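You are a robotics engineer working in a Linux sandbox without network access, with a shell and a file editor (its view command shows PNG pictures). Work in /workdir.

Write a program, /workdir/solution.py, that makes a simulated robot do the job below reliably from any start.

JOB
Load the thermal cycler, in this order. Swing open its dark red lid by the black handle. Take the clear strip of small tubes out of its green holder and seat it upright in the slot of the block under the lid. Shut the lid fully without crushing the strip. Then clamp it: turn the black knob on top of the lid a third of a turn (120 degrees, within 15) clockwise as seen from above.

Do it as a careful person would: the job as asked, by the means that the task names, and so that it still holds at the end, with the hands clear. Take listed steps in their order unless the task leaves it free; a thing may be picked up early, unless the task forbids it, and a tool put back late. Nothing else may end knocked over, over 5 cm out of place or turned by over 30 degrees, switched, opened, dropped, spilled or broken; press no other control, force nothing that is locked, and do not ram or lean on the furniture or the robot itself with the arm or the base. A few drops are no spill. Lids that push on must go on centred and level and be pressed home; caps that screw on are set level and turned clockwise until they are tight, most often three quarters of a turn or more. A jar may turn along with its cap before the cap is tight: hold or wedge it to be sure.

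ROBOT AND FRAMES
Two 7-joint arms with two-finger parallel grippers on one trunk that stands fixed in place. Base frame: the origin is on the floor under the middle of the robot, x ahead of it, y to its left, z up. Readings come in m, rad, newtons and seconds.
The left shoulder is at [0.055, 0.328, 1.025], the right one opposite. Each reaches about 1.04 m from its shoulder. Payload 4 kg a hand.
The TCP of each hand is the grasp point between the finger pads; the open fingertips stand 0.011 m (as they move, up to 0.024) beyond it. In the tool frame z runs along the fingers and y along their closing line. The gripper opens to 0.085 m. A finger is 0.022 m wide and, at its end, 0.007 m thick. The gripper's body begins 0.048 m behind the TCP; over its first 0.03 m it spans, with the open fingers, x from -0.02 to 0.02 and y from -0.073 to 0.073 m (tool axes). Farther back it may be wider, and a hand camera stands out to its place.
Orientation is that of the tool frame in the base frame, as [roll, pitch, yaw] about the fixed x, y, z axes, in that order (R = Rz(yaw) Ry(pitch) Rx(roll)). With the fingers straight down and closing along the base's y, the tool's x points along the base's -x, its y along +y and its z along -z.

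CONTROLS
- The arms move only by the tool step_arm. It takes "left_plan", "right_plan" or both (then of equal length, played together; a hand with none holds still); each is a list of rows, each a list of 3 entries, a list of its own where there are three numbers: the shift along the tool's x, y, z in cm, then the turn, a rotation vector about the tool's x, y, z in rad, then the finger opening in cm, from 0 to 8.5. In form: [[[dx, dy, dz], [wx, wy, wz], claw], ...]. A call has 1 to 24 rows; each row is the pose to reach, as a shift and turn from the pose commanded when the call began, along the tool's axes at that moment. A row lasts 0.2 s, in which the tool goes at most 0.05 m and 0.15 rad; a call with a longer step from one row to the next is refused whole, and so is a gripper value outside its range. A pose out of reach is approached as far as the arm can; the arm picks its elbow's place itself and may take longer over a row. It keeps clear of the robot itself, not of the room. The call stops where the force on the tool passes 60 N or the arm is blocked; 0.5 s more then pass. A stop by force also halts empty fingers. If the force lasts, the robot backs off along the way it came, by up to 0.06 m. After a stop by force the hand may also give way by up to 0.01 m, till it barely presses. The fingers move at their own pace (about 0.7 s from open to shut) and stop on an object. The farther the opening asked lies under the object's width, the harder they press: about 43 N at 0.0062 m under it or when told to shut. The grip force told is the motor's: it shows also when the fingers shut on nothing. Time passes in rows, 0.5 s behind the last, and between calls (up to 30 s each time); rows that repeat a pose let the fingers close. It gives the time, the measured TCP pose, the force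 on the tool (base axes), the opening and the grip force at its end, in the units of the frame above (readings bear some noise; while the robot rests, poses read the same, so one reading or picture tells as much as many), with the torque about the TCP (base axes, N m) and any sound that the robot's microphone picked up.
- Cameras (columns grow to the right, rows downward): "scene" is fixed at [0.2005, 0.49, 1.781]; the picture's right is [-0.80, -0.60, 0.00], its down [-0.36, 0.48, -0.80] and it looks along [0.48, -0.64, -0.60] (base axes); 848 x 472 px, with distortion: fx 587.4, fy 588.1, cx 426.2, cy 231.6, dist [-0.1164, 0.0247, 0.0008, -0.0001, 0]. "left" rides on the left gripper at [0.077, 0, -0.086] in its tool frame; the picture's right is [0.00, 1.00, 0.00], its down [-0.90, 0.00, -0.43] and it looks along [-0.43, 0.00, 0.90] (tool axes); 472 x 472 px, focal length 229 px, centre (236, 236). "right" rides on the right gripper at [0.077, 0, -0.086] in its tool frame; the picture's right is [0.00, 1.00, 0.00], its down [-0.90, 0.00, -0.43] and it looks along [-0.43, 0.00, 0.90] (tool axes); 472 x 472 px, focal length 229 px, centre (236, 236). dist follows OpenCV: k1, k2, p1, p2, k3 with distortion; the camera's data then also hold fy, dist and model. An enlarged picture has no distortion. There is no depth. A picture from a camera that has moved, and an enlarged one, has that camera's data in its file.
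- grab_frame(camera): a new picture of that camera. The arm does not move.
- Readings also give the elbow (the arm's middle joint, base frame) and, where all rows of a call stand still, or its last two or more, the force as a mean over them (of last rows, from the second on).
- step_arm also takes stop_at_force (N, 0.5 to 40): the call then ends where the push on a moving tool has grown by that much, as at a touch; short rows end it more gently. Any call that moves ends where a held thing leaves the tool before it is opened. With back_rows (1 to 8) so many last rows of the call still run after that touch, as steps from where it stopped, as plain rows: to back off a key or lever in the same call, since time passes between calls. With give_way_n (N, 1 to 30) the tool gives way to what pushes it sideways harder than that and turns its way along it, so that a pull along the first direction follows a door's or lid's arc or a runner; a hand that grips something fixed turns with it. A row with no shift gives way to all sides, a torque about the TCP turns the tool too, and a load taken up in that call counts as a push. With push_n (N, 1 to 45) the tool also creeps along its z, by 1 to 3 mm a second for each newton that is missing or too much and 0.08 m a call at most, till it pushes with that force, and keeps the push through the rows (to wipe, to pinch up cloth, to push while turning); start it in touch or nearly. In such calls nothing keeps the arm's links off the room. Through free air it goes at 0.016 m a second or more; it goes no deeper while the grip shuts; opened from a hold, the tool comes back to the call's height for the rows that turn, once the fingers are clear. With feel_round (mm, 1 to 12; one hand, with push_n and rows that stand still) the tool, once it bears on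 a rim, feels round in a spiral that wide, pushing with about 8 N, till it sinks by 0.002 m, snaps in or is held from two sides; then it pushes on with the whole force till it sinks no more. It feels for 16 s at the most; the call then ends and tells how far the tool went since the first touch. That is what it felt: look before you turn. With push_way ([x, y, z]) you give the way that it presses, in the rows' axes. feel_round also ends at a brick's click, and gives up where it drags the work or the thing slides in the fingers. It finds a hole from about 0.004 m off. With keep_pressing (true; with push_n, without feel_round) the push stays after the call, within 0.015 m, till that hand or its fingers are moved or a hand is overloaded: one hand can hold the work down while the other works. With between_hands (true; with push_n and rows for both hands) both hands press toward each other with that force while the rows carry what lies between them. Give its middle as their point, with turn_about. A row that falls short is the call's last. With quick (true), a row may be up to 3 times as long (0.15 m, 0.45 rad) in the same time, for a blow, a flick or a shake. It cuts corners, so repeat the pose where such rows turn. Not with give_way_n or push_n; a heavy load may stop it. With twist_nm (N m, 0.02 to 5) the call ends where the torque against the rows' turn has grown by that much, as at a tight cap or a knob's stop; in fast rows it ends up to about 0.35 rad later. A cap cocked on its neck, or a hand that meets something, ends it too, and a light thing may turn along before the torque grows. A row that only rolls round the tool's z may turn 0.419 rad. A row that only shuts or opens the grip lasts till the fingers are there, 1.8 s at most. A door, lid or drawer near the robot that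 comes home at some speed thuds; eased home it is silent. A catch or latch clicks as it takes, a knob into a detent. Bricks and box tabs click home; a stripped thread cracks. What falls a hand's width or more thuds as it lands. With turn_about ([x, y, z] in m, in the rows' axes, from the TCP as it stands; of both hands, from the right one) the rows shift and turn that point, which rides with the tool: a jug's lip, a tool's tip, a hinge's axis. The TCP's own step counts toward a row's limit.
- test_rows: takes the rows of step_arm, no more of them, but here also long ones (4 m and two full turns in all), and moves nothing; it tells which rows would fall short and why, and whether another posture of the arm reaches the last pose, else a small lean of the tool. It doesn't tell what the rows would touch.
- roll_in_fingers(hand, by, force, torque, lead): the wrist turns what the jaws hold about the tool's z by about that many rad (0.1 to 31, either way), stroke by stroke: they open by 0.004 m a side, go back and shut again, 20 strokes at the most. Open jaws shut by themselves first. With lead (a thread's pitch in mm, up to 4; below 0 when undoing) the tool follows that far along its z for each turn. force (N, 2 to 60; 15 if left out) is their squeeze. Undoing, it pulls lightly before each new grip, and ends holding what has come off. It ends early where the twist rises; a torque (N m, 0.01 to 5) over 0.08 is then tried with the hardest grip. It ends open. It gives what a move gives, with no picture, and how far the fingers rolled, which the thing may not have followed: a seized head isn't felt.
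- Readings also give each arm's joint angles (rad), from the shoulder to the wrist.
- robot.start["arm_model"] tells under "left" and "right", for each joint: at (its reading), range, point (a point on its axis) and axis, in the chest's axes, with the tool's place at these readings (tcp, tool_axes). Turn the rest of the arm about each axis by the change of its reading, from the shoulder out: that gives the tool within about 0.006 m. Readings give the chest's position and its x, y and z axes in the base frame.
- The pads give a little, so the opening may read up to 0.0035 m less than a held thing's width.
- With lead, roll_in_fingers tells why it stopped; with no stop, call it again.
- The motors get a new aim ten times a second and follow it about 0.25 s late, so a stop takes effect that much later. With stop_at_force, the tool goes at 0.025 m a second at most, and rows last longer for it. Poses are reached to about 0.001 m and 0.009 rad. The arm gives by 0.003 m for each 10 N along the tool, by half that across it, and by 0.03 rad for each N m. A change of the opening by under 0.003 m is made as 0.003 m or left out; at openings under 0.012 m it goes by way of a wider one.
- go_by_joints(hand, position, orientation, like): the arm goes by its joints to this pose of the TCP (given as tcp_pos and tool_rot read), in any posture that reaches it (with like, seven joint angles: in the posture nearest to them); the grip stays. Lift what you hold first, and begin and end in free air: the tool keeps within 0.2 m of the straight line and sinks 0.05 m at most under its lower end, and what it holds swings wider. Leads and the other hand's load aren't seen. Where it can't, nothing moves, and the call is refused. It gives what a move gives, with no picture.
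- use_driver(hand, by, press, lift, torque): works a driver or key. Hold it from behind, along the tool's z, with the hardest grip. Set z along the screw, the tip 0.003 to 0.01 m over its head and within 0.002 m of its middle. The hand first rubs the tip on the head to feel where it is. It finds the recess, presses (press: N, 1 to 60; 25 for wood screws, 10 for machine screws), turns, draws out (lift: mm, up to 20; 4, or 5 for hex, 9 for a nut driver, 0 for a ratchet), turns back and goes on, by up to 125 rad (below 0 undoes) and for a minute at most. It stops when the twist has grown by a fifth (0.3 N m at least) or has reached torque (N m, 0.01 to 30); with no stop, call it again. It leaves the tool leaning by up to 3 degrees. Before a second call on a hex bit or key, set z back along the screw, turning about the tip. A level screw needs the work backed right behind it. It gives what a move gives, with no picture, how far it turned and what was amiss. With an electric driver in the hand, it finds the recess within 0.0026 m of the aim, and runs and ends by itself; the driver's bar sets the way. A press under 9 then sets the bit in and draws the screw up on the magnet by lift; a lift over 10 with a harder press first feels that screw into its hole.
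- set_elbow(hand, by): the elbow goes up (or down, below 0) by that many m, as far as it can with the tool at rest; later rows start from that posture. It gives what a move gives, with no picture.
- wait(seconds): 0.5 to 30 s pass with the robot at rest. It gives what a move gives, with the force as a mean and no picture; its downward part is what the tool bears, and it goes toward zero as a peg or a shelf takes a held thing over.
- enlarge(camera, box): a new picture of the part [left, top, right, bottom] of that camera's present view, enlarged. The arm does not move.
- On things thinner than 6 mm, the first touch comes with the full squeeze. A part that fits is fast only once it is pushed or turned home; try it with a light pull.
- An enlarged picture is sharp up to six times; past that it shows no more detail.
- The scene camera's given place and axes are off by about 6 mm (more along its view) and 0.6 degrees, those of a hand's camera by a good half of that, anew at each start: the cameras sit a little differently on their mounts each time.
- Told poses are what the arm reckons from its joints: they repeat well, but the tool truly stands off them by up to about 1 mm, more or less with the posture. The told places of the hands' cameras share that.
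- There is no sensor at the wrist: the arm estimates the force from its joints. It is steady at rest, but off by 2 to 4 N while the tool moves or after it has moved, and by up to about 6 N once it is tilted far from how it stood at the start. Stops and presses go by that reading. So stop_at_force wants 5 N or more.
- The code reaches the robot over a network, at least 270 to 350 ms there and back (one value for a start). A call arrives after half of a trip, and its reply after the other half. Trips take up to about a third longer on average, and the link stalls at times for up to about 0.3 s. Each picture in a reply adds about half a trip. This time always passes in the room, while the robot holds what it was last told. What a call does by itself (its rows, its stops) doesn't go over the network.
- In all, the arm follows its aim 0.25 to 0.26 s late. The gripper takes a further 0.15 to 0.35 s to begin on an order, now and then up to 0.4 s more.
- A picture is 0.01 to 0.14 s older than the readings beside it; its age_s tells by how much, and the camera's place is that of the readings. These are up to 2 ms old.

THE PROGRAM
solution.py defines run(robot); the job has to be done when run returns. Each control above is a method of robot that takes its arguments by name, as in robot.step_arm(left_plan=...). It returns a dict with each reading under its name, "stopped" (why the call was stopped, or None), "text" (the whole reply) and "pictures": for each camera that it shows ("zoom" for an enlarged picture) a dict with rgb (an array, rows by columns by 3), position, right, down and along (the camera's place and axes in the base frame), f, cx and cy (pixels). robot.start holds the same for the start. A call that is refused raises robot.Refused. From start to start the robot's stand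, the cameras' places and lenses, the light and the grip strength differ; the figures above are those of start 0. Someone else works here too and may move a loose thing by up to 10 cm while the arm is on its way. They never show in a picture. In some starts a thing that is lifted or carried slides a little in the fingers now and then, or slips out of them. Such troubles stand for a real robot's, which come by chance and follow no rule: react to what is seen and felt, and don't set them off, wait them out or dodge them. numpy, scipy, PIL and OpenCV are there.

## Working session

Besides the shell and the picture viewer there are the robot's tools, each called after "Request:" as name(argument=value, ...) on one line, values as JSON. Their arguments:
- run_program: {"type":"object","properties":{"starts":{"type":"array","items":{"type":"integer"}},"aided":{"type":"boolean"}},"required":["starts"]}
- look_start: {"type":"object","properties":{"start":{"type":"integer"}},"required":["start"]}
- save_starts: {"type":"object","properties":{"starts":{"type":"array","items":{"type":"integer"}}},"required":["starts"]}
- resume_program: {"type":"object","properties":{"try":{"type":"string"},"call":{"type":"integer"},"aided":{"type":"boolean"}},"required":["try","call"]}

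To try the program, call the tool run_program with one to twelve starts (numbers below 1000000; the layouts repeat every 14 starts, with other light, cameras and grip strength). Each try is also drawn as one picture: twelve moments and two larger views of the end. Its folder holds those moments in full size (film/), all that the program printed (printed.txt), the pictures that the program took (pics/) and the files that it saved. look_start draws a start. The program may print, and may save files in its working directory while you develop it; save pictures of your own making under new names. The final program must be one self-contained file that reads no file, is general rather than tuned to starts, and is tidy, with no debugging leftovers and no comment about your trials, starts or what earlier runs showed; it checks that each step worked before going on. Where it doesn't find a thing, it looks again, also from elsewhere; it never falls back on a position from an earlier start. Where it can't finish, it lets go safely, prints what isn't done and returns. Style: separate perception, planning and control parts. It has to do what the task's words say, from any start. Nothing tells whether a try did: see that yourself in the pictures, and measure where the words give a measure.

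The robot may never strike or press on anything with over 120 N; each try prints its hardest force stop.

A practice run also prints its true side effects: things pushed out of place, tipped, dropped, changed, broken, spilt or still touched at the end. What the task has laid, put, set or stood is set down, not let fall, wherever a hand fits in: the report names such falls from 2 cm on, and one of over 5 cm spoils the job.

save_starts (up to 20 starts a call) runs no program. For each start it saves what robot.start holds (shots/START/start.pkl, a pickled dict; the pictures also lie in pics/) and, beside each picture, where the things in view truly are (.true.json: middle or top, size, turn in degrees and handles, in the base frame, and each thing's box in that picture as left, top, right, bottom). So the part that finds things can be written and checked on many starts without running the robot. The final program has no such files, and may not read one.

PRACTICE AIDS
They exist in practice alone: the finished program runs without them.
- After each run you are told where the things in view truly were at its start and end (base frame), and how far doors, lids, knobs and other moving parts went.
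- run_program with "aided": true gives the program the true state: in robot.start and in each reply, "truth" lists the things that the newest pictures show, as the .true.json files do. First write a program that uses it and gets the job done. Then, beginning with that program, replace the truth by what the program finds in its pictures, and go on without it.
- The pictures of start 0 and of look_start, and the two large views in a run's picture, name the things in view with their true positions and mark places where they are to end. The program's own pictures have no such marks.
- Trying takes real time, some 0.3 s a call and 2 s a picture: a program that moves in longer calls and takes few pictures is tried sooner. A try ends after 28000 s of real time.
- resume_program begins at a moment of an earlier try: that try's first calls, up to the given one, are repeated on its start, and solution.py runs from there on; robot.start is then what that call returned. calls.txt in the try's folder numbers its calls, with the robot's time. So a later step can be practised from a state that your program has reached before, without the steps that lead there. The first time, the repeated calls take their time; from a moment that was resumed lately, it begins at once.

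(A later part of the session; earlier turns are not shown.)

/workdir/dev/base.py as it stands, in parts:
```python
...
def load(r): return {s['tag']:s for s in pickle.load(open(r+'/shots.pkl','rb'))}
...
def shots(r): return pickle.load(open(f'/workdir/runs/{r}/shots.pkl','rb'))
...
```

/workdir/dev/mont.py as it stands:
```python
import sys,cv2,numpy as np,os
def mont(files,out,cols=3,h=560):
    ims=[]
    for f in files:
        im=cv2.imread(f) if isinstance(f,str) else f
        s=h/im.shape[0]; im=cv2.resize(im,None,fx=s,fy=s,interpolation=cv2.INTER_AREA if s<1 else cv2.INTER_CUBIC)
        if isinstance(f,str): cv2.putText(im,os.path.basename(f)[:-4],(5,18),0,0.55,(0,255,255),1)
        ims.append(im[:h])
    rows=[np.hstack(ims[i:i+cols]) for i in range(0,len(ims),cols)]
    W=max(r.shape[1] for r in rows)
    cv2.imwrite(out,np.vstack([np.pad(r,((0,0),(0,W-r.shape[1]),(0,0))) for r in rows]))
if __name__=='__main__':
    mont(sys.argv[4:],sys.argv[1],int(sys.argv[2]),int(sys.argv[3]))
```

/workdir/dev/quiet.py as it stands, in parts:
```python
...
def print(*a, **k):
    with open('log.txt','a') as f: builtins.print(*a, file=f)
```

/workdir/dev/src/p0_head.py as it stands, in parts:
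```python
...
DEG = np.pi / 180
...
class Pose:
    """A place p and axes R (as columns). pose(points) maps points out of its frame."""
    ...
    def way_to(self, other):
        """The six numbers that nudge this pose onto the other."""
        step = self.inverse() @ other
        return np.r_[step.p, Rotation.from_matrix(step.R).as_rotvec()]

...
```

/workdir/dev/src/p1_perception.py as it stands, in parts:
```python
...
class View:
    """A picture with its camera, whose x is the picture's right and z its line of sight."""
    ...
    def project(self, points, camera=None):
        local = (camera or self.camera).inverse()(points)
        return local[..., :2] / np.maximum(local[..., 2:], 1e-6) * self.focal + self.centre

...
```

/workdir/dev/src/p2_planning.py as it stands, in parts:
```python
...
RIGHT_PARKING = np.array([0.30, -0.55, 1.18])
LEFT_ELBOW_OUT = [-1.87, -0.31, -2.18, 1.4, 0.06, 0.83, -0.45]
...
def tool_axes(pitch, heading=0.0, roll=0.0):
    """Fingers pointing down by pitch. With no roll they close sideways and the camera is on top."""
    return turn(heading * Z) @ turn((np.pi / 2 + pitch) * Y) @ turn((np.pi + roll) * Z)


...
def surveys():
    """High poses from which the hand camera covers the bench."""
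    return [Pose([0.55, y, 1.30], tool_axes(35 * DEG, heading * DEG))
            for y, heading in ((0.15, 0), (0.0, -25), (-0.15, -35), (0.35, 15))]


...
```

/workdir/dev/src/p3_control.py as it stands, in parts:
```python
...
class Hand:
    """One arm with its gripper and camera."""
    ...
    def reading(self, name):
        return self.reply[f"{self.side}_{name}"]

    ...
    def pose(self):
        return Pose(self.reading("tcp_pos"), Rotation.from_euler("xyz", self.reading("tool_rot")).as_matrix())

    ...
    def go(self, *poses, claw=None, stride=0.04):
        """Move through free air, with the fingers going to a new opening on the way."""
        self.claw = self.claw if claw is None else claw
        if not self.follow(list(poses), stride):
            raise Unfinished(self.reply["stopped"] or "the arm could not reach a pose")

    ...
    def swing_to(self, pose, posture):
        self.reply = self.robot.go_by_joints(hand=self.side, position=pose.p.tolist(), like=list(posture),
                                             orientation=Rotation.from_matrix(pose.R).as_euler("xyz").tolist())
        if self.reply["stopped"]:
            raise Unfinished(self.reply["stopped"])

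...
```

```bash
cd /workdir/dev; cat src/p1_perception.py
```

```text
# ---------------------------------------------------------------------------- perception

class View:
    """A picture with its camera, whose x is the picture's right and z its line of sight."""

    def __init__(self, picture, mount_error=np.zeros(6)):
        axes = np.c_[picture["right"], picture["down"], picture["along"]]
        self.told = Pose(picture["position"], Rotation.from_matrix(axes).as_matrix())
        self.camera = self.told.nudged(mount_error)
        self.focal = np.array([picture["f"], picture.get("fy") or picture["f"]], float)
        self.centre = np.array([picture["cx"], picture["cy"]], float) - 0.5
        rgb = np.ascontiguousarray(picture["rgb"])
        if picture.get("dist") is not None:
            matrix = np.r_[np.c_[np.diag(self.focal), self.centre], [Z]]
            rgb = cv2.undistort(rgb, matrix, np.array(picture["dist"], float))
        self.rgb = cv2.GaussianBlur(rgb.astype(np.float32), (0, 0), 0.7)
        self.red, self.green, self.blue = (self.rgb[..., k].copy() for k in range(3))
        self.grey = self.rgb.mean(axis=2)

    def project(self, points, camera=None):
        local = (camera or self.camera).inverse()(points)
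        return local[..., :2] / np.maximum(local[..., 2:], 1e-6) * self.focal + self.centre

    def rays(self, pixels):
        flat = (np.asarray(pixels, float) - self.centre) / self.focal
        return unit(np.concatenate([flat, np.ones_like(flat[..., :1])], axis=-1) @ self.camera.R.T)

    def on_level(self, pixels, height):
        rays = self.rays(pixels)
        return self.camera.p + rays * (height - self.camera.p[2]) / np.minimum(rays[..., 2:], -1e-3)

    def sample(self, channel, points):
        return sample(channel, self.project(points))

    def pixels_per_metre(self, point):
        return self.focal[0] / max(self.camera.inverse()(point)[2], 1e-3)


def sample(channel, pixels):
    """Values between the pixels; NaN outside the picture."""
    return ndimage.map_coordinates(channel, [pixels[..., 1], pixels[..., 0]], order=1, cval=np.nan)


def darkness(view):
    return -view.red


def dullness(view):
    return -view.grey


def greenness(view):
    return view.green - (view.red + view.blue) / 2


def dark_red(view):
    return (view.red > 1.35 * view.green) & (view.red > view.green + 20) & (view.blue > 0.85 * view.green)


def blobs(mask, least_area):
    """The outer contours of a mask's parts, the largest first."""
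    contours, _ = cv2.findContours(mask.astype(np.uint8), cv2.RETR_EXTERNAL, cv2.CHAIN_APPROX_NONE)
    large = [c[:, 0] for c in contours if cv2.contourArea(c) >= least_area]
    return sorted(large, key=cv2.contourArea, reverse=True)


def filled(contour, shape):
    return cv2.fillPoly(np.zeros(shape, np.uint8), [contour], 1) > 0


def level_box(view, contour, height):
    """A contour laid on a level: its box's pose (y along the long side), width and length."""
    points = view.on_level(contour, height)[:, :2]
    centre, (a, b), angle = cv2.minAreaRect((points * 1000).astype(np.float32))
    yaw = wrap(angle * DEG + (np.pi / 2 if a > b else 0), np.pi)
    return Pose.level([centre[0] / 1000, centre[1] / 1000, height], yaw), min(a, b) / 1000, max(a, b) / 1000


# Outlines: given the eye's place in a thing's frame, rows of (point, tangent, outward way).

def straight_edge(start, end, outward, count=10):
    start, end = np.array(start, float), np.array(end, float)
    return np.array([[point, unit(end - start), outward] for point in np.linspace(start, end, count)])


def rod_edges(start, end, radius, eye, count):
    start, end = np.array(start, float), np.array(end, float)
    side = unit(np.cross(end - start, eye - start))
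    return np.concatenate([straight_edge(start + s * radius * side, end + s * radius * side, s * side, count)
                           for s in (1, -1)])


def knob_outline(eye):
    rows = []
    for angle in np.arange(0, 360, 9) * DEG:
        outward = turn(angle * Z) @ X
        faces_eye = outward @ (eye - KNOB_RADIUS * outward) > 0
        rows.append([KNOB_RADIUS * outward + (0 if faces_eye else KNOB_HEIGHT) * Z, np.cross(Z, outward), outward])
    return np.array(rows)


def bar_outline(eye):
    return rod_edges(HANDLE - 0.03 * Y, HANDLE + 0.03 * Y, HANDLE_RADIUS, eye, 12)


def handle_outline(eye):
    legs = [rod_edges(HANDLE + [0.014, side, 0], HANDLE + [0.026, side, 0], HANDLE_RADIUS, eye, 5)
            for side in (HANDLE_HALF_WIDTH, -HANDLE_HALF_WIDTH)]
    return np.concatenate([bar_outline(eye)] + legs)


def lid_outline(eye):
    return np.concatenate([knob_outline(eye), handle_outline(eye)])


def rectangle_edges(half, level):
    x, y = half
    return [straight_edge([s * x, -0.9 * y, level], [s * x, 0.9 * y, level], s * X, 20) for s in (1, -1)] + \
           [straight_edge([-0.8 * x, s * y, level], [0.8 * x, s * y, level], s * Y, 12) for s in (1, -1)]


def block_outline(eye):
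    return np.concatenate(rectangle_edges(BLOCK_HALF, 0))


def holder_outline(eye):
    x, y = HOLDER_HALF
    rows = []
    for s in (1, -1):
        level = -HOLDER_HEIGHT if s * eye[0] > x else -SLOT_DEPTH
        rows.append(straight_edge([s * x, -0.9 * y, level], [s * x, 0.9 * y, level], s * X, 20))
        if s * eye[1] < y:
            rows.append(straight_edge([-0.014, s * y, 0], [0.014, s * y, 0], s * Y))
        level = -HOLDER_HEIGHT if s * eye[1] > y else -SLOT_DEPTH
        for end in (1, -1):
            rows.append(straight_edge([end * 0.026, s * y, level], [end * 0.032, s * y, level], s * Y, 4))
    return np.concatenate(rows)


def match_edges(view, channel, outline, pose, reach):
    """For each outline point, the steepest outward fall of the channel within reach of it."""
    points, tangents, outward = outline(pose.inverse()(view.camera.p)).transpose(1, 0, 2)
    pixels = view.project(pose(points))
    along = unit(view.project(pose(points + 1e-4 * tangents)) - pixels)
    normals = along[:, ::-1] * [1, -1]
    normals *= np.sign(np.sum(normals * (view.project(pose(points + 1e-4 * outward)) - pixels), axis=1))[:, None]
    span = max(3.0, reach * view.pixels_per_metre(pose.p))
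    steps = np.arange(-span, span + 0.25, 0.5)
    line = pixels[:, None] + steps[None, :, None] * normals[:, None]
    profile = np.mean([sample(channel, line + k * along[:, None]) for k in (-1.5, 0, 1.5)], axis=0)
    fall = np.nan_to_num(profile[:, :-4] - profile[:, 4:])
    best = np.argmax(fall[:, 1:-1], axis=1) + 1
    before, peak, after = (fall[np.arange(len(best)), best + k] for k in (-1, 0, 1))
    offset = steps[best + 2] + 0.25 * (before - after) / np.minimum(before - 2 * peak + after, -1e-6)
    good = (peak > 8) & (peak >= before) & (peak >= after)
    return points[good], (pixels + offset[:, None] * normals)[good], normals[good], len(points)


def fit_outline(views, channel, outline, place, sizes, reaches, mount_error=None):
    """Find the numbers for which the outline at place(numbers) lies on the edges in the views.

    sizes tells how large each number may well be. Given a mount_error, that is refined too.
    Returns the numbers, the mount error and the share of the outline that was found.
    """
    count = len(sizes)
    if mount_error is not None:
        sizes = np.r_[sizes, [0.004] * 3 + [0.006] * 3, [0.0003] * 3 * len(views)]
    numbers = np.zeros(len(sizes))
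    channels = [channel(view) for view in views]

    def cameras(values):
        if mount_error is None:
            return [view.camera for view in views]
        slack = values[count + 6:].reshape(-1, 3)
        return [view.told.nudged(mount_error + values[count:count + 6]).shifted(s) for view, s in zip(views, slack)]

    def misses(values):
        pose = place(values[:count])
        return np.concatenate([np.sum((view.project(pose(points), camera) - pixels) * normals, axis=1)
                               for view, camera, (points, pixels, normals, _) in zip(views, cameras(values), matches)])

    def residuals(scaled):
        miss = misses(scaled * sizes) / softness
        return np.r_[np.sign(miss) * np.sqrt(2 * np.log1p(miss ** 2)), scaled]

    for reach in reaches:
        matches = [match_edges(view, c, outline, place(numbers[:count]), reach) for view, c in zip(views, channels)]
        softness = max(0.7, 0.3 * reach * views[0].pixels_per_metre(place(numbers[:count]).p))
        numbers = least_squares(residuals, numbers / sizes, max_nfev=15).x * sizes
        for view, camera in zip(views, cameras(numbers)):
            view.camera = camera
    share = np.sum(np.abs(misses(numbers)) < 1.5) / sum(match[3] for match in matches)
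    return numbers[:count], None if mount_error is None else mount_error + numbers[count:count + 6], share


def fit_level_pose(views, channel, outline, guess, reaches, mount_error=None):
    """The pose of a thing that stands level, the mount error and the share of its outline found."""
    def place(numbers):
        return Pose.level(guess.p + numbers[:3], guess.yaw + numbers[3])

    numbers, mount_error, share = fit_outline(views, channel, outline, place, np.array([0.02, 0.02, 0.02, 0.2]),
                                              reaches, mount_error)
    return place(numbers), mount_error, share


def find_knob(view):
    """The rough foot of the knob: a round black spot in a wide dark red face. None if unseen."""
    red = dark_red(view)
    best = None
    for face in blobs(ndimage.binary_opening(red), 800):
        inside = filled(face, red.shape)
        dark = inside & ~red & (view.red < 0.6 * np.median(view.red[inside & red]))
        for spot in blobs(ndimage.binary_closing(dark, iterations=3), 60):
            hull = cv2.convexHull(spot)
            area, (centre, radius) = cv2.contourArea(hull), cv2.minEnclosingCircle(hull)
            is_round = area > 0.65 * np.pi * radius ** 2
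            if is_round and 8 < inside.sum() / area < 55 and (best is None or radius > best[1]):
                best = centre, radius
    if best is None:
        return None
    depth = 1.05 * KNOB_RADIUS * view.focal[0] / (best[1] + 0.5)
    ray = view.rays(best[0])
    guess = Pose(view.camera.p + ray * depth / (ray @ view.camera.R[:, 2]) - KNOB_HEIGHT / 2 * Z)
    knob, _, share = fit_level_pose([view], darkness, knob_outline, guess, (0.008, 0.004))
    return knob.p if share > 0.7 else None


def handle_contrast(view, lid):
    """How much darker the handle's place is than its surroundings, were the lid at this pose."""
    points, _, outward = handle_outline(lid.inverse()(view.camera.p)).transpose(1, 0, 2)
    inner, outer = (view.sample(view.red, lid(points + k * HANDLE_RADIUS * outward)) for k in (-1, 1))
    return np.nansum(np.clip(outer - inner, -60, 60))


def locate_cycler(views):
    """The shut cycler's pose and the hand camera's mount error from several views, or None."""
    seen = [(view, foot) for view in views for foot in [find_knob(view)] if foot is not None]
    if len(seen) < 3:
        return None

    def contrast(yaw):
        return sum(max(handle_contrast(view, Pose.level(foot + rise * Z, yaw)) for rise in np.linspace(-0.006, 0.006, 5))
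                   for view, foot in seen)

    pose = Pose.level(np.mean([foot for _, foot in seen], axis=0), max(np.arange(-60, 61, 1.5) * DEG, key=contrast))
    views = [view for view, _ in seen]
    pose, error, _ = fit_level_pose(views, darkness, knob_outline, pose, (0.015, 0.006), np.zeros(6))
    pose, error, share = fit_level_pose(views, darkness, lid_outline, pose, (0.006, 0.003, 0.0015, 0.001), error)
    return (pose, error) if share > 0.7 else None


def bar_contrast(view, lid):
    """How much darker the handle's bar is than both its sides, were the lid at this pose."""
    side = unit(np.cross(Y, lid.inverse()(view.camera.p) - HANDLE))
    across = HANDLE_RADIUS * np.array([-1.6, 1.6, -0.6, 0, 0.6])[:, None, None] * side
    reds = view.sample(view.red, lid(HANDLE + np.linspace(-0.03, 0.03, 13)[:, None] * Y + across))
    return np.median(np.nan_to_num(reds[:2].min(axis=0) - reds[2:].max(axis=0)))


def measure_lid(view, cycler):
    """How far the lid stands open, by its handle and the red body behind that. None if unseen."""
    red = dark_red(view).astype(np.float32)
    body = HANDLE + [[0.045, y, z] for y in np.linspace(-0.05, 0.05, 11) for z in (-0.012, 0.012)]
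    angles = [angle for angle in np.arange(-3, 100, 0.25) * DEG
              if np.sum(view.sample(red, lid_pose(cycler, angle)(body)) > 0.5) > len(body) / 2]
    if not angles:
        return None
    rough = max(angles, key=lambda angle: bar_contrast(view, lid_pose(cycler, angle)))
    numbers, _, share = fit_outline([view], darkness, bar_outline,
                                    lambda numbers: lid_pose(cycler, rough + numbers[0]).shifted(numbers[1:]),
                                    np.array([0.05, 0.001, 0.001, 0.001]), (0.003, 0.0015))
    return rough + numbers[0] if share > 0.6 else None


def measure_knob(view, cycler):
    """The pose of the knob's foot, with x along its white pointer. None if that is unseen."""
    knob, _, share = fit_level_pose([view], darkness, knob_outline, cycler, (0.006, 0.002))
    angles = np.arange(360) * DEG
    spokes = np.linspace(0.009, 0.019, 8)[:, None, None] * np.c_[np.cos(angles), np.sin(angles), 0 * angles]
    brightness = np.nan_to_num(view.sample(view.grey, knob.p + KNOB_HEIGHT * Z + spokes)).mean(axis=0)
    brightness -= np.median(brightness)
    pointer = brightness > brightness.max() / 2
    if share < 0.35 or brightness.max() < 40 or pointer.sum() > 45:
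        return None
    return Pose.level(knob.p, np.angle(np.sum((brightness * np.exp(1j * angles))[pointer])))


def locate_block(view, cycler):
    """The top of the block's rim, or None."""
    block, _, share = fit_level_pose([view], dullness, block_outline, cycler @ Pose(BLOCK_TOP), (0.003, 0.0015, 0.0008))
    return block if share > 0.5 and np.linalg.norm(block.p - cycler(BLOCK_TOP)) < 0.005 else None


def green_patches(view, bench):
    """Green patches that could be the holder or a part of it: pose, and whether it looks whole."""
    green = (view.green > 1.25 * view.red) & (view.green > 1.15 * view.blue) & (greenness(view) > 20)
    patches = []
    for contour in blobs(ndimage.binary_closing(green, iterations=2), 60):
        pose, width, length = level_box(view, contour, bench + HOLDER_HEIGHT / 2)
        if 0.02 < width < 0.11 and 0.045 < length < 0.14:
            patches.append((pose.shifted(HOLDER_HEIGHT / 2 * Z), width > 0.06 and length > 0.095))
    return sorted(patches, key=lambda patch: not patch[1])


def locate_holder(view, guess):
    """The top of the holder's rim, or None."""
    holder, _, share = fit_level_pose([view], greenness, holder_outline, guess, (0.008, 0.004, 0.002, 0.0008))
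    return holder if share > 0.7 else None


def row_strength(view, channel, strip, level):
    """How strongly the channel rises at each tube of the strip, at this level of it."""
    middle, along = strip(level * Z), strip.R[:, 1]
    across = unit(np.cross(along, middle - view.camera.p))
    tubes, offsets = (np.arange(84) - 41.5) / 12, np.linspace(-0.0045, 0.0045, 13)
    patch = view.sample(channel, middle + TUBE_PITCH * tubes[:, None, None] * along + offsets[:, None] * across)
    if np.isnan(patch).any():
        return 0.0
    return -2 * np.mean(np.cos(2 * np.pi * tubes) * np.average(patch, axis=1, weights=np.exp(-(offsets / 0.0028) ** 2)))


def refined(pose, score):
    """The pose nearby at which the score peaks."""
    steps = np.array([0.001, 0.001, 0.002, 0.02, 0.04, 0.02])
    fit = minimize(lambda numbers: 0.05 * numbers @ numbers - score(pose.nudged(numbers * steps)),
                   np.zeros(6), method="BFGS", options={"eps": 0.02, "maxiter": 15})
    return pose.nudged(fit.x * steps)


def locate_strip(view, guess):
    """The pose of a strip that is near the guess, by its rows of caps and liquid. None if unseen."""
    green = greenness(view)

    def strengths(strip):
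        return row_strength(view, view.grey, strip, CAP_LEVEL), 3 * row_strength(view, green, strip, LIQUID_LEVEL)

    def best_of(poses):
        return max(poses, key=lambda strip: sum(strengths(strip)))

    strip = best_of(guess.nudged([x, y, z, 0, 0, 0]) for x in np.linspace(-0.006, 0.006, 7)
                    for y in (-0.002, 0, 0.002) for z in (-0.006, -0.003, 0, 0.003))
    strip = best_of(strip.nudged([0, 0, 0, 0, lean, 0]) for lean in np.arange(-24, 25, 3) * DEG)
    strip = refined(strip, lambda strip: sum(strengths(strip)))
    caps, liquid = strengths(strip)
    return strip if caps + liquid > 10 and liquid > 2 else None


def find_tube_row(view, around, radius):
    """A level row of eight green spots near a point: a pose with y along it. None if there is none."""
    green, steps = np.minimum(greenness(view), 40), np.arange(-radius, radius, 0.001)
    grid = np.stack(np.meshgrid(steps, steps, [0], indexing="ij"), axis=-1)[:, :, 0]
    best, row = 1.5, None
    for yaw in np.arange(-90, 90, 4) * DEG:
        frame = Pose.level(around, yaw)
        flat = cv2.GaussianBlur(np.nan_to_num(view.sample(green, frame(grid)), nan=40), (0, 0), 0.8, sigmaY=1.5)
        gaps = (flat + np.roll(flat, 1, axis=1)) / 2
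        spots = flat - np.maximum(np.roll(gaps, 4, axis=1), np.roll(gaps, -5, axis=1))
        tubes = np.sort([np.roll(spots, 9 * k - 31, axis=1) for k in range(8)], axis=0)
        score = (tubes[2] + tubes[:6].mean(axis=0))[:, 36:-36] / 2
        i, j = np.unravel_index(np.argmax(score), score.shape)
        if score[i, j] > best:
            best, row = score[i, j], frame @ Pose(grid[i, j + 36])
    return row


def edge_strength(view, strip):
    """How plainly the outline of the strip's box shows, be it lighter or darker than what is behind."""
    corners = [[x * STRIP_THICKNESS / 2, y * STRIP_LENGTH / 2, -z * STRIP_HEIGHT]
               for x in (-1, 1) for y in (-1, 1) for z in (0, 1)]
    hull = cv2.convexHull(view.project(strip(corners)).astype(np.float32))[:, 0]
    reach, total = 0.001 * view.pixels_per_metre(strip.p), 0
    for start, end in zip(hull, np.roll(hull, 1, axis=0)):
        line, normal = np.linspace(start, end, 20), unit(end - start)[::-1] * [1, -1]
        step = sample(view.grey, line + reach * normal) - sample(view.grey, line - reach * normal)
        total += np.minimum(np.abs(np.nan_to_num(step)), 20).mean() * np.linalg.norm(end - start)
    return total / cv2.arcLength(hull, True)


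def locate_fallen_strip(views, row):
    """The pose of a strip in any attitude, from close views and a rough row of its liquid. Or None."""
    greens = [greenness(view) for view in views]

    def liquid(pose):
        return np.mean([row_strength(view, green, pose, 0) for view, green in zip(views, greens)])

    def outline(strip):
        return sum(edge_strength(view, strip) + 0.2 * min(row_strength(view, view.grey, strip, CAP_LEVEL), 20)
                   for view in views)

    row = max((row.nudged([x, y, 0, 0, 0, yaw]).shifted(depth * unit(row.p - views[0].camera.p))
               for depth in np.arange(-0.024, 0.025, 0.003) for x in (-0.004, 0, 0.004)
               for y in (-0.003, 0, 0.003) for yaw in (-0.04, 0.04)), key=liquid)
    row = refined(row, lambda pose: 3 * liquid(pose))
    if liquid(row) < 1.5:
        return None
    return max((row.nudged([0, shift, 0, 0, lean, 0]) @ Pose(-LIQUID_LEVEL * Z)
                for shift in (-TUBE_PITCH, 0, TUBE_PITCH) for lean in np.arange(-120, 121, 3) * DEG), key=outline)
```

View /workdir/start0/pics/000_scene.png

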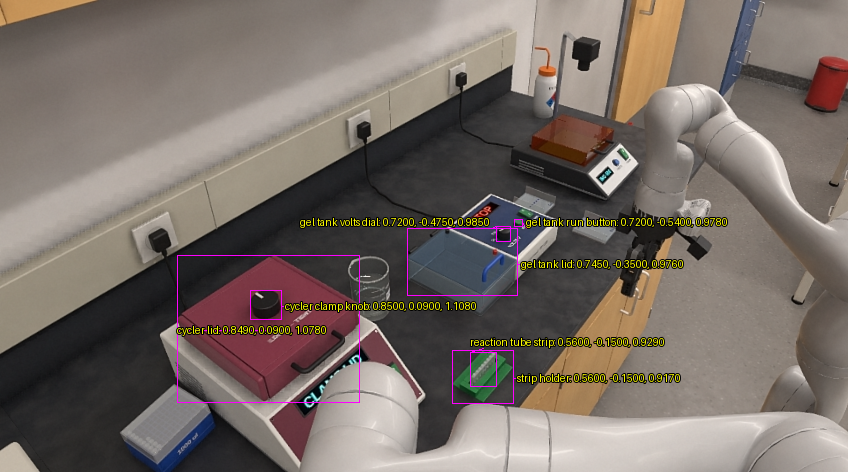

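```bash
cd /workdir/dev; cat rec.py hook.py e5.py base.py build.sh kin.py t_fall.py; ls ../runs | tr '\n' ' '
```

```text
# ---- development recorder (never part of the final file)
import pickle as _pk, sys as _sys, builtins as _bi, traceback as _tb
np.set_printoptions(precision=1, suppress=True, linewidth=200)
def _log(*a):
    with open('log.txt','a') as f: _bi.print(*a, file=f)
def _where():
    f=_sys._getframe(2); names=[]
    while f:
        if isinstance(f.f_locals.get('self'),Job) and not f.f_code.co_name.startswith('<'): names.append(f.f_code.co_name)
        f=f.f_back
    return '/'.join(names[::-1])
class _Rec:
    def __init__(s,robot): s._r=robot; s.start=robot.start; s.Refused=robot.Refused; s.n=0; s.shots=[]; s.last=robot.start
    def __getattr__(s,name):
        def call(**kw):
            s.n+=1; w=_where()
            if '_hook' in globals(): kw=_hook(s,name,w,kw) or kw
            try: rep=getattr(s._r,name)(**kw)
            except s.Refused as e:
                _log(s.n,w,name,'REFUSED',e); raise
            if rep.get('pictures') and name in('grab_frame','enlarge'):
                cam=list(rep['pictures'])[0]
                s.shots.append(dict(tag=f'{s.n} {w}',n=s.n,cam=kw['camera'],pic=rep['pictures'][cam],truth=rep.get('truth'),last={k:v for k,v in s.last.items() if k.startswith(('left','right'))}))
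                _log(s.n,w,name,kw['camera'])
            elif 'left_tcp_pos' in rep:
                s.last=rep; k='right' if ('right_plan' in kw or kw.get('hand')=='right') else 'left'
                ex=[l for l in rep['text'].split('\n') if l.startswith('heard')]
                _log(s.n,w,k[0],'t%.0f'%rep['time_s'],np.array(rep[k+'_tcp_pos'])*1000,'F',np.array(rep[k+'_wrist_force']),'Tz %.2f'%rep[k+'_torque'][2],'w %.1f'%(rep[k+'_gripper_width']*1000),rep[k+'_gripper_force'],(rep['stopped'] or '')[:32],*ex)
            else: _log(s.n,w,name,rep.get('text','')[:200])
            return rep
        return call
def _show(v):
    if isinstance(v,Pose): return f'{v.p*1000} r{Rotation.from_matrix(v.R).as_rotvec()/DEG}'
    if isinstance(v,(tuple,list)): return '('+', '.join(_show(x) for x in v)+')'
    if isinstance(v,np.ndarray): return str(v*1000)
    if isinstance(v,float): return '%.1f deg'%(v/DEG)
    return str(v)
def _spy(name):
    f=globals()[name]
    def g(*a,**k):
        r=f(*a,**k); _log('     =',name,_show(r)); return r
    globals()[name]=g
for _n in ('locate_cycler','measure_lid','measure_knob','locate_block','locate_holder','locate_strip','find_fallen_strip'):
    if _n in globals(): _spy(_n)
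_run=run
def run(robot):
    r=_Rec(robot)
    try: _run(r)
    finally: _pk.dump(r.shots,open('shots.pkl','wb'))

# ---- development only: let the strip go at some point of the carry
_H=dict(k=0,rng=None,drops=0)
def _hook(rec,name,where,kw):
    if _H['rng'] is None:
        _H['rng']=np.random.default_rng(int(abs(rec.start['pictures']['scene']['position'][0])*1e5)+_SEED)
        _H['at']=_H['rng'].choice(_WHEN)
    if name!='step_arm' or 'left_plan' not in kw or _H['drops']>=_DROPS or 'recover' in where: return
    plan=kw['left_plan']
    if abs(plan[0][2]-7.2)<0.01 and rec.last['left_gripper_force']>5 and len(plan)>=1:
        if _H['k']==_H['at']:
            row=int(_H['rng'].integers(0,len(plan)))
            kw['left_plan']=[[r[0],r[1],8.5] for r in plan[:row+1]][-1:] if row==0 else [[r[0],r[1],r[2] if i<row-1 else 8.5] for i,r in enumerate(plan[:row+2])]
            if _H['at']==0: kw['left_plan']=plan+[[plan[-1][0],plan[-1][1],8.5]]*2
            _log('##### DROP in call',_H['k'],'row',row,'of',len(plan))
            _H['drops']+=1; _H['k']=0; _H['at']=_H['rng'].choice(_WHEN)
            return kw
        _H['k']+=1
    elif plan[0][2]>8: _H['k']=0

_SEED,_WHEN,_DROPS=0,[0,1,1,2,2,2],1
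def _load(self):
    hand=self.hand
    self.block = self.find_block()
    hand.go(hand.pose.shifted(-0.12 * self.cycler.R[:, 0]))
    strip = self.strip_in_holder()
    over_slot = seated_in(self.block).shifted(0.03 * Z)
    self.pick_up(strip) and self.carry(carry_route(self.cycler, hand.pose, self.held)) and self.carry([over_slot @ self.held.inverse()])
    lost=hand.pose.p; hand.claw=OPEN
    self.rise()
    def truth():
        for t in self.robot.shots[-1]['truth'] or []:
            if t['name']=='reaction tube strip': return t
    deck=abs(lost[1]-self.cycler.p[1])<0.13
    spot=np.r_[lost[:2],self.cycler.p[2]+DECK_LEVEL if deck else self.bench]
    axes=tool_axes(40*DEG,-15*DEG)
    def aim(spot,axes,d): return Pose(spot-axes@hand.mount(d*Z),axes)
    hand.go(aim(spot,axes,0.28)); hand.look(); t=truth(); hand.look(spot,0.14)
    if t is None: self.scene(); t=truth()
    _log('LOST at',lost*1000,'TRUTH',t)
    if t and t['centre'][2]>0.9:
        c=np.array(t['centre'])
        for h,p in ((-35,45),(10,35)):
            pose=aim(c,tool_axes(p*DEG,h*DEG),0.20)
            if pose.p[2]<1.10: pose=aim(c,tool_axes(p*DEG,h*DEG),0.30)
            hand.follow([pose]); hand.look(c,0.06)
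    raise Unfinished('dev')
Job.load_strip=_load
import pickle,glob,sys,time,os
from mont import mont
SRC=''.join(open(f).read() for f in sorted(glob.glob('/workdir/dev/src/p*.py')))
exec(SRC)
np.set_printoptions(precision=2,suppress=True,linewidth=170)
def th(tr,n):
    for t in tr or []:
        if t['name']==n: return t
RUNS=['../runs/004_start1']+sorted(glob.glob('../runs/005*'))
def load(r): return {s['tag']:s for s in pickle.load(open(r+'/shots.pkl','rb'))}
def draw(v,channel,outline,pose,reach=0.001,s=2):
    im=cv2.resize(v.rgb[:,:,::-1].astype(np.uint8),None,fx=s,fy=s)
    P=outline(pose.inverse()(v.camera.p))[:,0]
    for u in v.project(pose(P)): cv2.circle(im,tuple(int(a) for a in (u+0.5)*s),1,(0,255,255),-1)
    _,px,_,_=match_edges(v,channel(v),outline,pose,reach)
    for u in px: cv2.circle(im,tuple(int(a) for a in (u+0.5)*s),1,(255,255,0),-1)
    return im
def shots(r): return pickle.load(open(f'/workdir/runs/{r}/shots.pkl','rb'))
_C={}
def calib(r):
    f=f'/workdir/runs/{r}/calib.pkl'
    if not os.path.exists(f):
        c,m=locate_cycler([View(s['pic']) for s in shots(r) if s['tag'].endswith('find_cycler') and s['pic']['f']>240][-4:])
        pickle.dump((c.p,c.R,m),open(f,'wb'))
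    p,R,m=pickle.load(open(f,'rb')); return Pose(p,R),m
def allruns(*pre): return [os.path.basename(d) for p in pre for d in sorted(glob.glob(f'/workdir/runs/{p}_*')) if os.path.exists(d+'/shots.pkl')]
#!/bin/bash
cd /workdir/dev; cat src/p*.py "$@" > ../solution.py; python -c "import ast;ast.parse(open('/workdir/solution.py').read())"; wc -l ../solution.py
import numpy as np, pickle
from lib0 import *
from scipy.optimize import least_squares
S=pickle.load(open('/workdir/shots/0/start.pkl','rb'))
def fk(q,side='left',pts=False):
    m=S['arm_model'][side]; R=np.eye(3); t=np.zeros(3); P=[]
    for a,p,q0,qi in zip(m['axis'],m['point'],m['at'],q):
        a=np.array(a)/np.linalg.norm(a); p=np.array(p)
        P.append(R@p+t+S['chest position'])
        Ri=rv(a*(qi-q0)); t=t+R@(p-Ri@p); R=R@Ri
    T=R@np.array(m['tcp'])+t+S['chest position']; RR=R@np.array(m['tool_axes']).T
    return (T,RR,np.array(P)) if pts else (T,RR)
def ik(p,R,q0,side='left',w=0.003):
    lo,hi=np.array(S['arm_model'][side]['range']).T
    q0=np.clip(q0,lo+1e-3,hi-1e-3)
    def f(q):
        T,RR=fk(q,side); return np.r_[T-p,0.3*Rot.from_matrix(RR@R.T).as_rotvec(),w*(q-q0)]
    r=least_squares(f,q0,bounds=(lo,hi)); return r.x,np.linalg.norm(r.fun[:6])
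if __name__=='__main__':
    q=np.array(S['arm_model']['left']['at'])
    T,R,P=fk(q,pts=True); print(T,R,P)
    print(np.linalg.norm(P[3]-P[1]),np.linalg.norm(P[5]-P[3]),np.linalg.norm(T-P[5]))
    print(tool(90,0,180).round(2))
    for name,p,R in [('look',[0.6,0.09,1.2],tool(45,0,180)),('look up',[0.6,0.09,1.2],tool(45,0,0)),('hand+',[0.762,0.09,1.075],tool(10,0,90)),('hand-',[0.762,0.09,1.075],tool(10,0,-90)),('slot',[0.9,0.09,1.06],tool(40,0,180)),('slot up',[0.9,0.09,1.06],tool(40,0,0)),('strip',[0.56,-0.15,0.935],tool(40,0,180)),('strip up',[0.56,-0.15,0.935],tool(40,0,0))]:
        qq,e=ik(np.array(p),R,q); print(name,qq.round(2),round(e,4),fk(qq,pts=True)[2][3].round(2))
from base import *
def box(v,strip,im):
    C=strip([[x*.0035,y*.038,-z*.03] for x in (-1,1) for y in (-1,1) for z in (0,1)]); U=v.project(C)
    for i in range(8):
        for b in (1,2,4):
            if not i&b: cv2.line(im,tuple(U[i].round().astype(int).tolist()),tuple(U[i|b].round().astype(int).tolist()),(0,0,255) if not (i&1 or b==1) else (0,255,255),1)
    return im
if __name__=='__main__':
  ims=[]
  for r in allruns('009'):
    c,m=calib(r); S=shots(r); t=th(S[-1]['truth'],'reaction tube strip'); tc=np.array(t['centre'])
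    lvl=c.p[2]+(DECK_LEVEL if tc[2]>1 else BENCH_LEVEL)+0.008
    v=View(S[-3]['pic'],m); t0=time.time()
    row=find_tube_row(v,v.on_level([236,236],lvl),0.16); t1=time.time()
    if row is None: print(r,'no row'); continue
    V=[View(s['pic'],m) for s in S[-2:]]
    st=locate_fallen_strip(V,row); t2=time.time()
    if st is None: print(r,'no strip',(row.p-tc)*1000); continue
    print(r,(row.p-tc)*1000,'err',(st(-0.015*Z)-tc)*1000,'y',st.R[:,1],'up',st.R[:,2],'tilt',round(np.arccos(st.R[2,2])/DEG),t['tilt'],'yaw',round(wrap(st.yaw-(t['yaw']+90)*DEG,np.pi)/DEG,1),round(t1-t0,1),round(t2-t1,1))
    ims.append(box(V[0],st,S[-2]['pic']['rgb'][:,:,::-1].copy()))
  mont(ims,'../my/a.png',5,330)
002_start1 003_start1 004_start1 005_start0 005_start10 005_start11 005_start12 005_start2 005_start3 005_start4 005_start5 005_start6 005_start7 005_start8 005_start9 006_start11 007_start1 008_start14 008_start15 008_start16 008_start17 008_start18 008_start19 008_start20 008_start21 008_start22 008_start23 008_start24 008_start25 009_start0 009_start1 009_start2 009_start3 009_start4 009_start5 009_start6 009_start7 009_start8 009_start9 
```

```bash
cd /workdir/dev; python - <<'E'
from base import *
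import json
ims=[]
S=shots('008_start16')
print([s['tag'] for s in S][:12])
ims.append(S[0]['pic']['rgb'][:,:,::-1].copy())
im=cv2.imread('/workdir/start0/pics/000_left.png'); ims.append(im)
st=pickle.load(open('/workdir/shots/0/start.pkl','rb'))
v=View(st['pictures']['scene']); im=v.rgb[:,:,::-1].astype(np.uint8).copy()
T=Pose(st['right_tcp_pos'],Rotation.from_euler('xyz',st['right_tool_rot']).as_matrix())
s=3; x0,y0=590,140
im=cv2.resize(im[y0:y0+170,x0:x0+170],None,fx=s,fy=s,interpolation=cv2.INTER_CUBIC); im=np.clip(im*1.6,0,255).astype(np.uint8)
for p in [[0,0,0],[0.077,0,-0.086],[0.077,0,-0.086-0.03],[0.107,0,-0.086],[0.045,0,-0.15],[-0.045,0,-0.15],[0,0,-0.048]]:
    u=(v.project(T(p))-[x0,y0]+.5)*s; cv2.circle(im,tuple(u.astype(int).tolist()),2,(0,255,255),-1)
ims.append(im)
mont(ims,'../my/a.png',3,500)
E
```

```text
['3 find_cycler', '5 find_cycler', '7 find_cycler', '9 find_cycler', '11 find_cycler', '13 open_lid/see_lid', '21 open_lid/swing_lid/see_lid', '23 load_strip/find_block', '25 load_strip/strip_in_holder/find_holder/views', '27 load_strip/strip_in_holder/find_holder/see_holder_near', '28 load_strip/strip_in_holder/find_holder/see_holder_near', '30 load_strip/strip_in_holder']
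```

View /workdir/my/a.png

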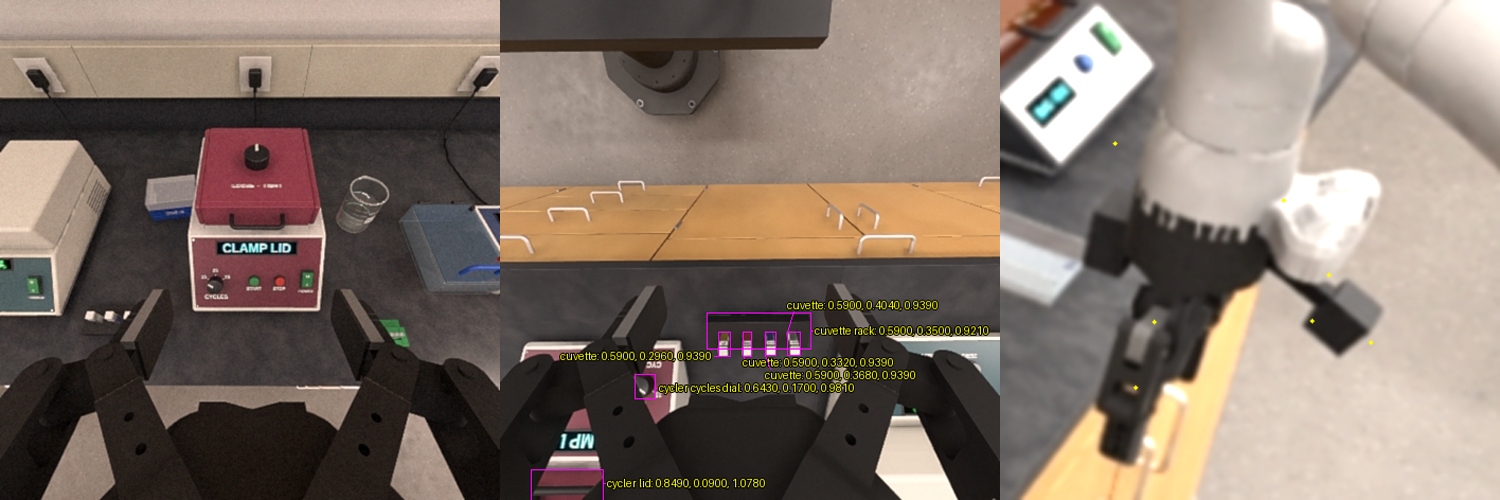

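```bash
cd /workdir/dev; cat > e6.py <<'E'

def run(robot):
    hand=Hand(robot,'left'); right=Hand(robot,'right')
    right.go(Pose(RIGHT_PARKING, right.pose.R))
    hand.swing_to(surveys()[0], LEFT_ELBOW_OUT)
    def test(name,poses):
        plan=[[(100*w[:3]).tolist(),w[3:].tolist(),8.5] for w in (hand.pose.way_to(p) for p in poses)]
        try:
            r=robot.test_rows(left_plan=plan)
            print(name,{k:v for k,v in r.items() if not k.startswith(('left_','right_','chest'))})
        except robot.Refused as e: print(name,'refused',e)
    S=np.array([0.55,0.05,0.93])
    test('ok',[Pose(S+0.1*Z,tool_axes(55*DEG,-90*DEG)),Pose(S,tool_axes(55*DEG,-90*DEG))])
    test('far',[Pose(S+0.1*Z,tool_axes(55*DEG,0)),Pose([0.9,-0.2,0.93],tool_axes(80*DEG,0)),Pose(S+0.1*Z,tool_axes(55*DEG,0))])
    test('roll+',[Pose(S+0.1*Z,tool_axes(70*DEG,0,r*DEG)) for r in (0,90,180,270)])
    test('roll-',[Pose(S+0.1*Z,tool_axes(70*DEG,0,-r*DEG)) for r in (0,90,180,270)])
    print(hand.reading('joint angles'))
E
./build.sh e6.py
```

```text
939 ../solution.py
```

Request:
run_program(starts=[0], aided=true)

```text
start 0: the program ran to its end; ended at 9 s after 6 calls; force stops 0; side effects: none; picture: runs/010_start0/film.png
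truly, at the start (base frame, m): cycler lid middle [0.849, 0.09, 1.078], turned to -0.0 degrees (shut 0.0, open 95.0); reaction tube strip middle [0.56, -0.15, 0.929], turned -90.0 degrees; cycler clamp knob middle [0.85, 0.09, 1.108], turned to 0.0 degrees (shut 0.0, open 120.0); cuvette middle [0.59, 0.332, 0.939], turned -90.0 degrees; cuvette middle [0.59, 0.368, 0.939], turned -90.0 degrees; cuvette middle [0.59, 0.296, 0.939], turned -90.0 degrees; cuvette middle [0.59, 0.404, 0.939], turned -90.0 degrees; cuvette rack middle [0.59, 0.35, 0.921], turned -90.0 degrees; strip holder middle [0.56, -0.15, 0.917], turned -90.0 degrees; cycler cycles dial middle [0.643, 0.17, 0.981], turned to 0.0 degrees (shut 0.0, open 120.0); gel tank volts dial middle [0.72, -0.475, 0.985], turned to 0.0 degrees (shut 0.0, open 120.0); gel tank lid middle [0.745, -0.35, 0.976], turned to -0.0 degrees (shut 0.0, open 105.0); gel tank run button middle [0.72, -0.54, 0.978], slid to -0.0 (shut 0.0, open 0.004)
truly, at the end (base frame, m): cycler lid middle [0.849, 0.09, 1.078], turned to -0.0 degrees (shut 0.0, open 95.0); reaction tube strip middle [0.56, -0.15, 0.929], turned -90.0 degrees; cycler clamp knob middle [0.85, 0.09, 1.108], turned to 0.0 degrees (shut 0.0, open 120.0); cycler cycles dial middle [0.643, 0.17, 0.981], turned to 0.0 degrees (shut 0.0, open 120.0); cycler start button middle [0.652, 0.095, 0.98], slid to -0.0 (shut 0.0, open 0.004); cycler stop button middle [0.652, 0.045, 0.98], slid to -0.0 (shut 0.0, open 0.004); cycler power switch middle [0.653, -0.008, 0.983], turned to 7.0 degrees (shut -7.0, open 7.0); cuvette middle [0.59, 0.296, 0.939], turned -90.0 degrees; cuvette middle [0.59, 0.332, 0.939], turned -90.0 degrees; gel tray middle [0.59, -0.71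, 0.925], turned -90.0 degrees; cuvette middle [0.59, 0.368, 0.939], turned -90.0 degrees; cuvette rack middle [0.59, 0.35, 0.921], turned -90.0 degrees; thermal cycler middle [0.81, 0.09, 0.982], turned -90.0 degrees; cuvette middle [0.59, 0.404, 0.939], turned -90.0 degrees
truly, parts that move: cycler lid turns from 0 (shut) to 95 (open) degrees: -0 at the start, -0 to -0 on the way, -0 at the end; cycler clamp knob turns from 0 (shut) to 120 (open) degrees: 0 at the start, 0 to 0 on the way, 0 at the end; cycler cycles dial turns from 0 (shut) to 120 (open) degrees: 0 at the start, 0 to 0 on the way, 0 at the end; gel tank volts dial turns from 0 (shut) to 120 (open) degrees: 0 at the start, 0 to 0 on the way, 0 at the end; gel tank lid turns from 0 (shut) to 105 (open) degrees: -0 at the start, -0 to -0 on the way, -0 at the end; gel tank run button slides from 0 (shut) to 4 (open) mm: -0 at the start, -0 to -0 on the way, -0 at the end; cycler power switch turns from -7 (shut) to 7 (open) degrees: 7 at the start, 7 to 7 on the way, 7 at the end; cycler start button slides from 0 (shut) to 4 (open) mm: -0 at the start, -0 to -0 on the way, -0 at the end
 0.056, 0.022], 'yaw': -90.0, 'tilt': 0, 'foot_top_z': [0.91, 0.932]}, {'name': 'thermal cycler', 'centre': [0.81, 0.09, 0.982], 'size': [0.26, 0.4, 0.144], 'yaw': -90.0, 'tilt': 0, 'foot_top_z': [0.91, 1.054]}, {'name': 'cuvette', 'centre': [0.59, 0.404, 0.939], 'size': [0.013, 0.013, 0.051], 'yaw': -90.0, 'tilt': 0, 'foot_top_z': [0.914, 0.965]}], 'pictures': {}}
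roll- {'stopped': None, 'text': 'every row is in reach', 'every row is in reach': '', 'truth': [{'name': 'cycler lid', 'centre': [0.849, 0.09, 1.078], 'handles': [[0.712, 0.09, 1.075]], 'moves': 'turns', 'axis': [0.0, 1.0, 0.0], 'pivot': [0.966, 0.09, 1.046], 'now': -0.0, 'shut_open': [0.0, 95.0]}, {'name': 'reaction tube strip', 'centre': [0.56, -0.15, 0.929], 'size': [0.076, 0.007, 0.03], 'yaw': -90.0, 'tilt': 0, 'foot_top_z': [0.914, 0.944]}, {'name': 'cycler clamp knob', 'centre': [0.85, 0.09, 1.108], 'handles': [[0.85, 0.09, 1.11]], 'moves': 'turns', 'axis': [0.0, 0.0, -1.0], 'pivot': [0.85, 0.09, 1.1], 'now': 0.0, 'shut_open': [0.0, 120.0]}, {'name': 'cycler cycles dial', 'centre': [0.643, 0.17, 0.981], 'handles': [[0.64, 0.17, 0.983]], 'moves': 'turns', 'axis': [0.71, 0.0, -0.71], 'pivot': [0.651, 0.17, 0.973], 'now': 0.0, 'shut_open': [0.0, 120.0]}, {'name': 'cycler power switch', 'centre': [0.653, -0.008, 0.983], 'handles': [[0.645, -0.008, 0.975]], 'moves': 'turns', 'axis': [0.0, -1.0, 0.0], 'pivot': [0.655, -0.008, 0.982], 'now': 7.0, 'shut_open': [-7.0, 7.0]}, {'name': 'cuvette', 'centre': [0.59, 0.296, 0.939], 'size': [0.013, 0.013, 0.051], 'yaw': -90.0, 'tilt': 0, 'foot_top_z': [0.914, 0.965]}, {'name': 'cuvette', 'centre': [0.59, 0.332, 0.939], 'size': [0.013, 0.013, 0.051], 'yaw': -90.0, 'tilt': 0, 'foot_top_z': [0.914, 0.965]}, {'name': 'gel tray', 'centre': [0.59, -0.71, 0.925], 'size': [0.07, 0.09, 0.03], 'yaw': -90.0, 'tilt': 0, 'foot_top_z': [0.91, 0.94]}, {'name': 'cuvette', 'centre': [0.59, 0.368, 0.939], 'size': [0.013, 0.013, 0.051], 'yaw': -90.0, 'tilt': 0, 'foot_top_z': [0.914, 0.965]}, {'name': 'cuvette rack', 'centre': [0.59, 0.35, 0.921], 'size': [0.164, 0.056, 0.022], 'yaw': -90.0, 'tilt': 0, 'foot_top_z': [0.91, 0.932]}, {'name': 'thermal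 cycler', 'centre': [0.81, 0.09, 0.982], 'size': [0.26, 0.4, 0.144], 'yaw': -90.0, 'tilt': 0, 'foot_top_z': [0.91, 1.054]}, {'name': 'cuvette', 'centre': [0.59, 0.404, 0.939], 'size': [0.013, 0.013, 0.051], 'yaw': -90.0, 'tilt': 0, 'foot_top_z': [0.914, 0.965]}], 'pictures': {}}
[-1.267, 0.03, -1.902, 1.477, 0.674, 0.934, -0.826]
```

```bash
cd /workdir; sed "s/'truth'.*//" runs/010_start0/printed.txt; cat runs/010_start0/calls.txt
```

```text
ok {'stopped': None, 'text': 'every row is in reach', 'every row is in reach': '', 
far {'stopped': None, 'text': 'left hand would fall short: row 2, 3 (row 2: joint 4 at its end (1 is at the shoulder); short by 0.207 m and 0.209 rad; another posture of the arm reaches the last pose)', 'left hand would fall short': 'row 2, 3 (row 2: joint 4 at its end (1 is at the shoulder); short by 0.207 m and 0.209 rad; another posture of the arm reaches the last pose)', 
roll+ {'stopped': None, 'text': 'every row is in reach', 'every row is in reach': '', 
roll- {'stopped': None, 'text': 'every row is in reach', 'every row is in reach': '', 
[-1.267, 0.03, -1.902, 1.477, 0.674, 0.934, -0.826]
1 2.0 s step_arm
2 8.1 s go_by_joints
3 8.4 s test_rows
4 8.7 s test_rows
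5 9.0 s test_rows
6 9.3 s test_rows
```

```bash
cd /workdir/dev; python t_fall.py
```

```text
009_start0 [ 0.75  1.68 -7.46] err [1.19 1.18 0.82] y [-0.01  1.   -0.01] up [-0.05  0.01  1.  ] tilt 3 0 yaw -0.4 0.6 0.5
009_start1 [-7.37 -2.35 -9.19] err [-1.58 -0.06  2.22] y [-0.01  1.    0.01] up [1.   0.01 0.  ] tilt 90 90 yaw 0.4 0.6 0.6
009_start2 [-9.94  0.59  6.21] err [-0.33 -0.92  2.78] y [-0.  1. -0.] up [1. 0. 0.] tilt 90 90 yaw 0.1 0.6 0.5
009_start3 [-9.51  4.26  6.07] err [-0.24  0.61  2.21] y [0.23 0.97 0.  ] up [ 0.97 -0.23  0.  ] tilt 90 90 yaw -0.1 0.7 0.5
009_start4 [6.93 5.06 5.13] err [ 0.83  1.08 -2.22] y [-0.28  0.96 -0.01] up [-0.91 -0.27 -0.31] tilt 108 90 yaw -0.7 0.7 0.6
009_start5 [-10.13   0.21   2.21] err [-2.43  0.07  1.25] y [-0.01  1.   -0.  ] up [ 0.98  0.01 -0.21] tilt 102 97 yaw -0.3 0.6 0.6
009_start6 [6.36 4.24 5.41] err [ 0.64  0.1  -0.45] y [-0.4   0.92 -0.01] up [-0.91 -0.4  -0.1 ] tilt 96 90 yaw 0.4 0.6 0.5
009_start7 [-7.89 -3.57  8.09] err [0.83 0.11 4.45] y [-0.61  0.79  0.01] up [ 0.79  0.61 -0.05] tilt 93 90 yaw 0.4 0.6 0.6
009_start8 [-4.   -1.24 -9.14] err [ 0.1  -0.44  2.36] y [ 0.  1. -0.] up [ 0.98 -0.    0.21] tilt 78 90 yaw -0.2 0.6 0.5
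009_start9 [-4.23 -0.43 -9.46] err [-0.39  0.12  1.43] y [0.02 1.   0.01] up [ 1.   -0.02  0.  ] tilt 90 90 yaw 1.1 0.7 0.6
```

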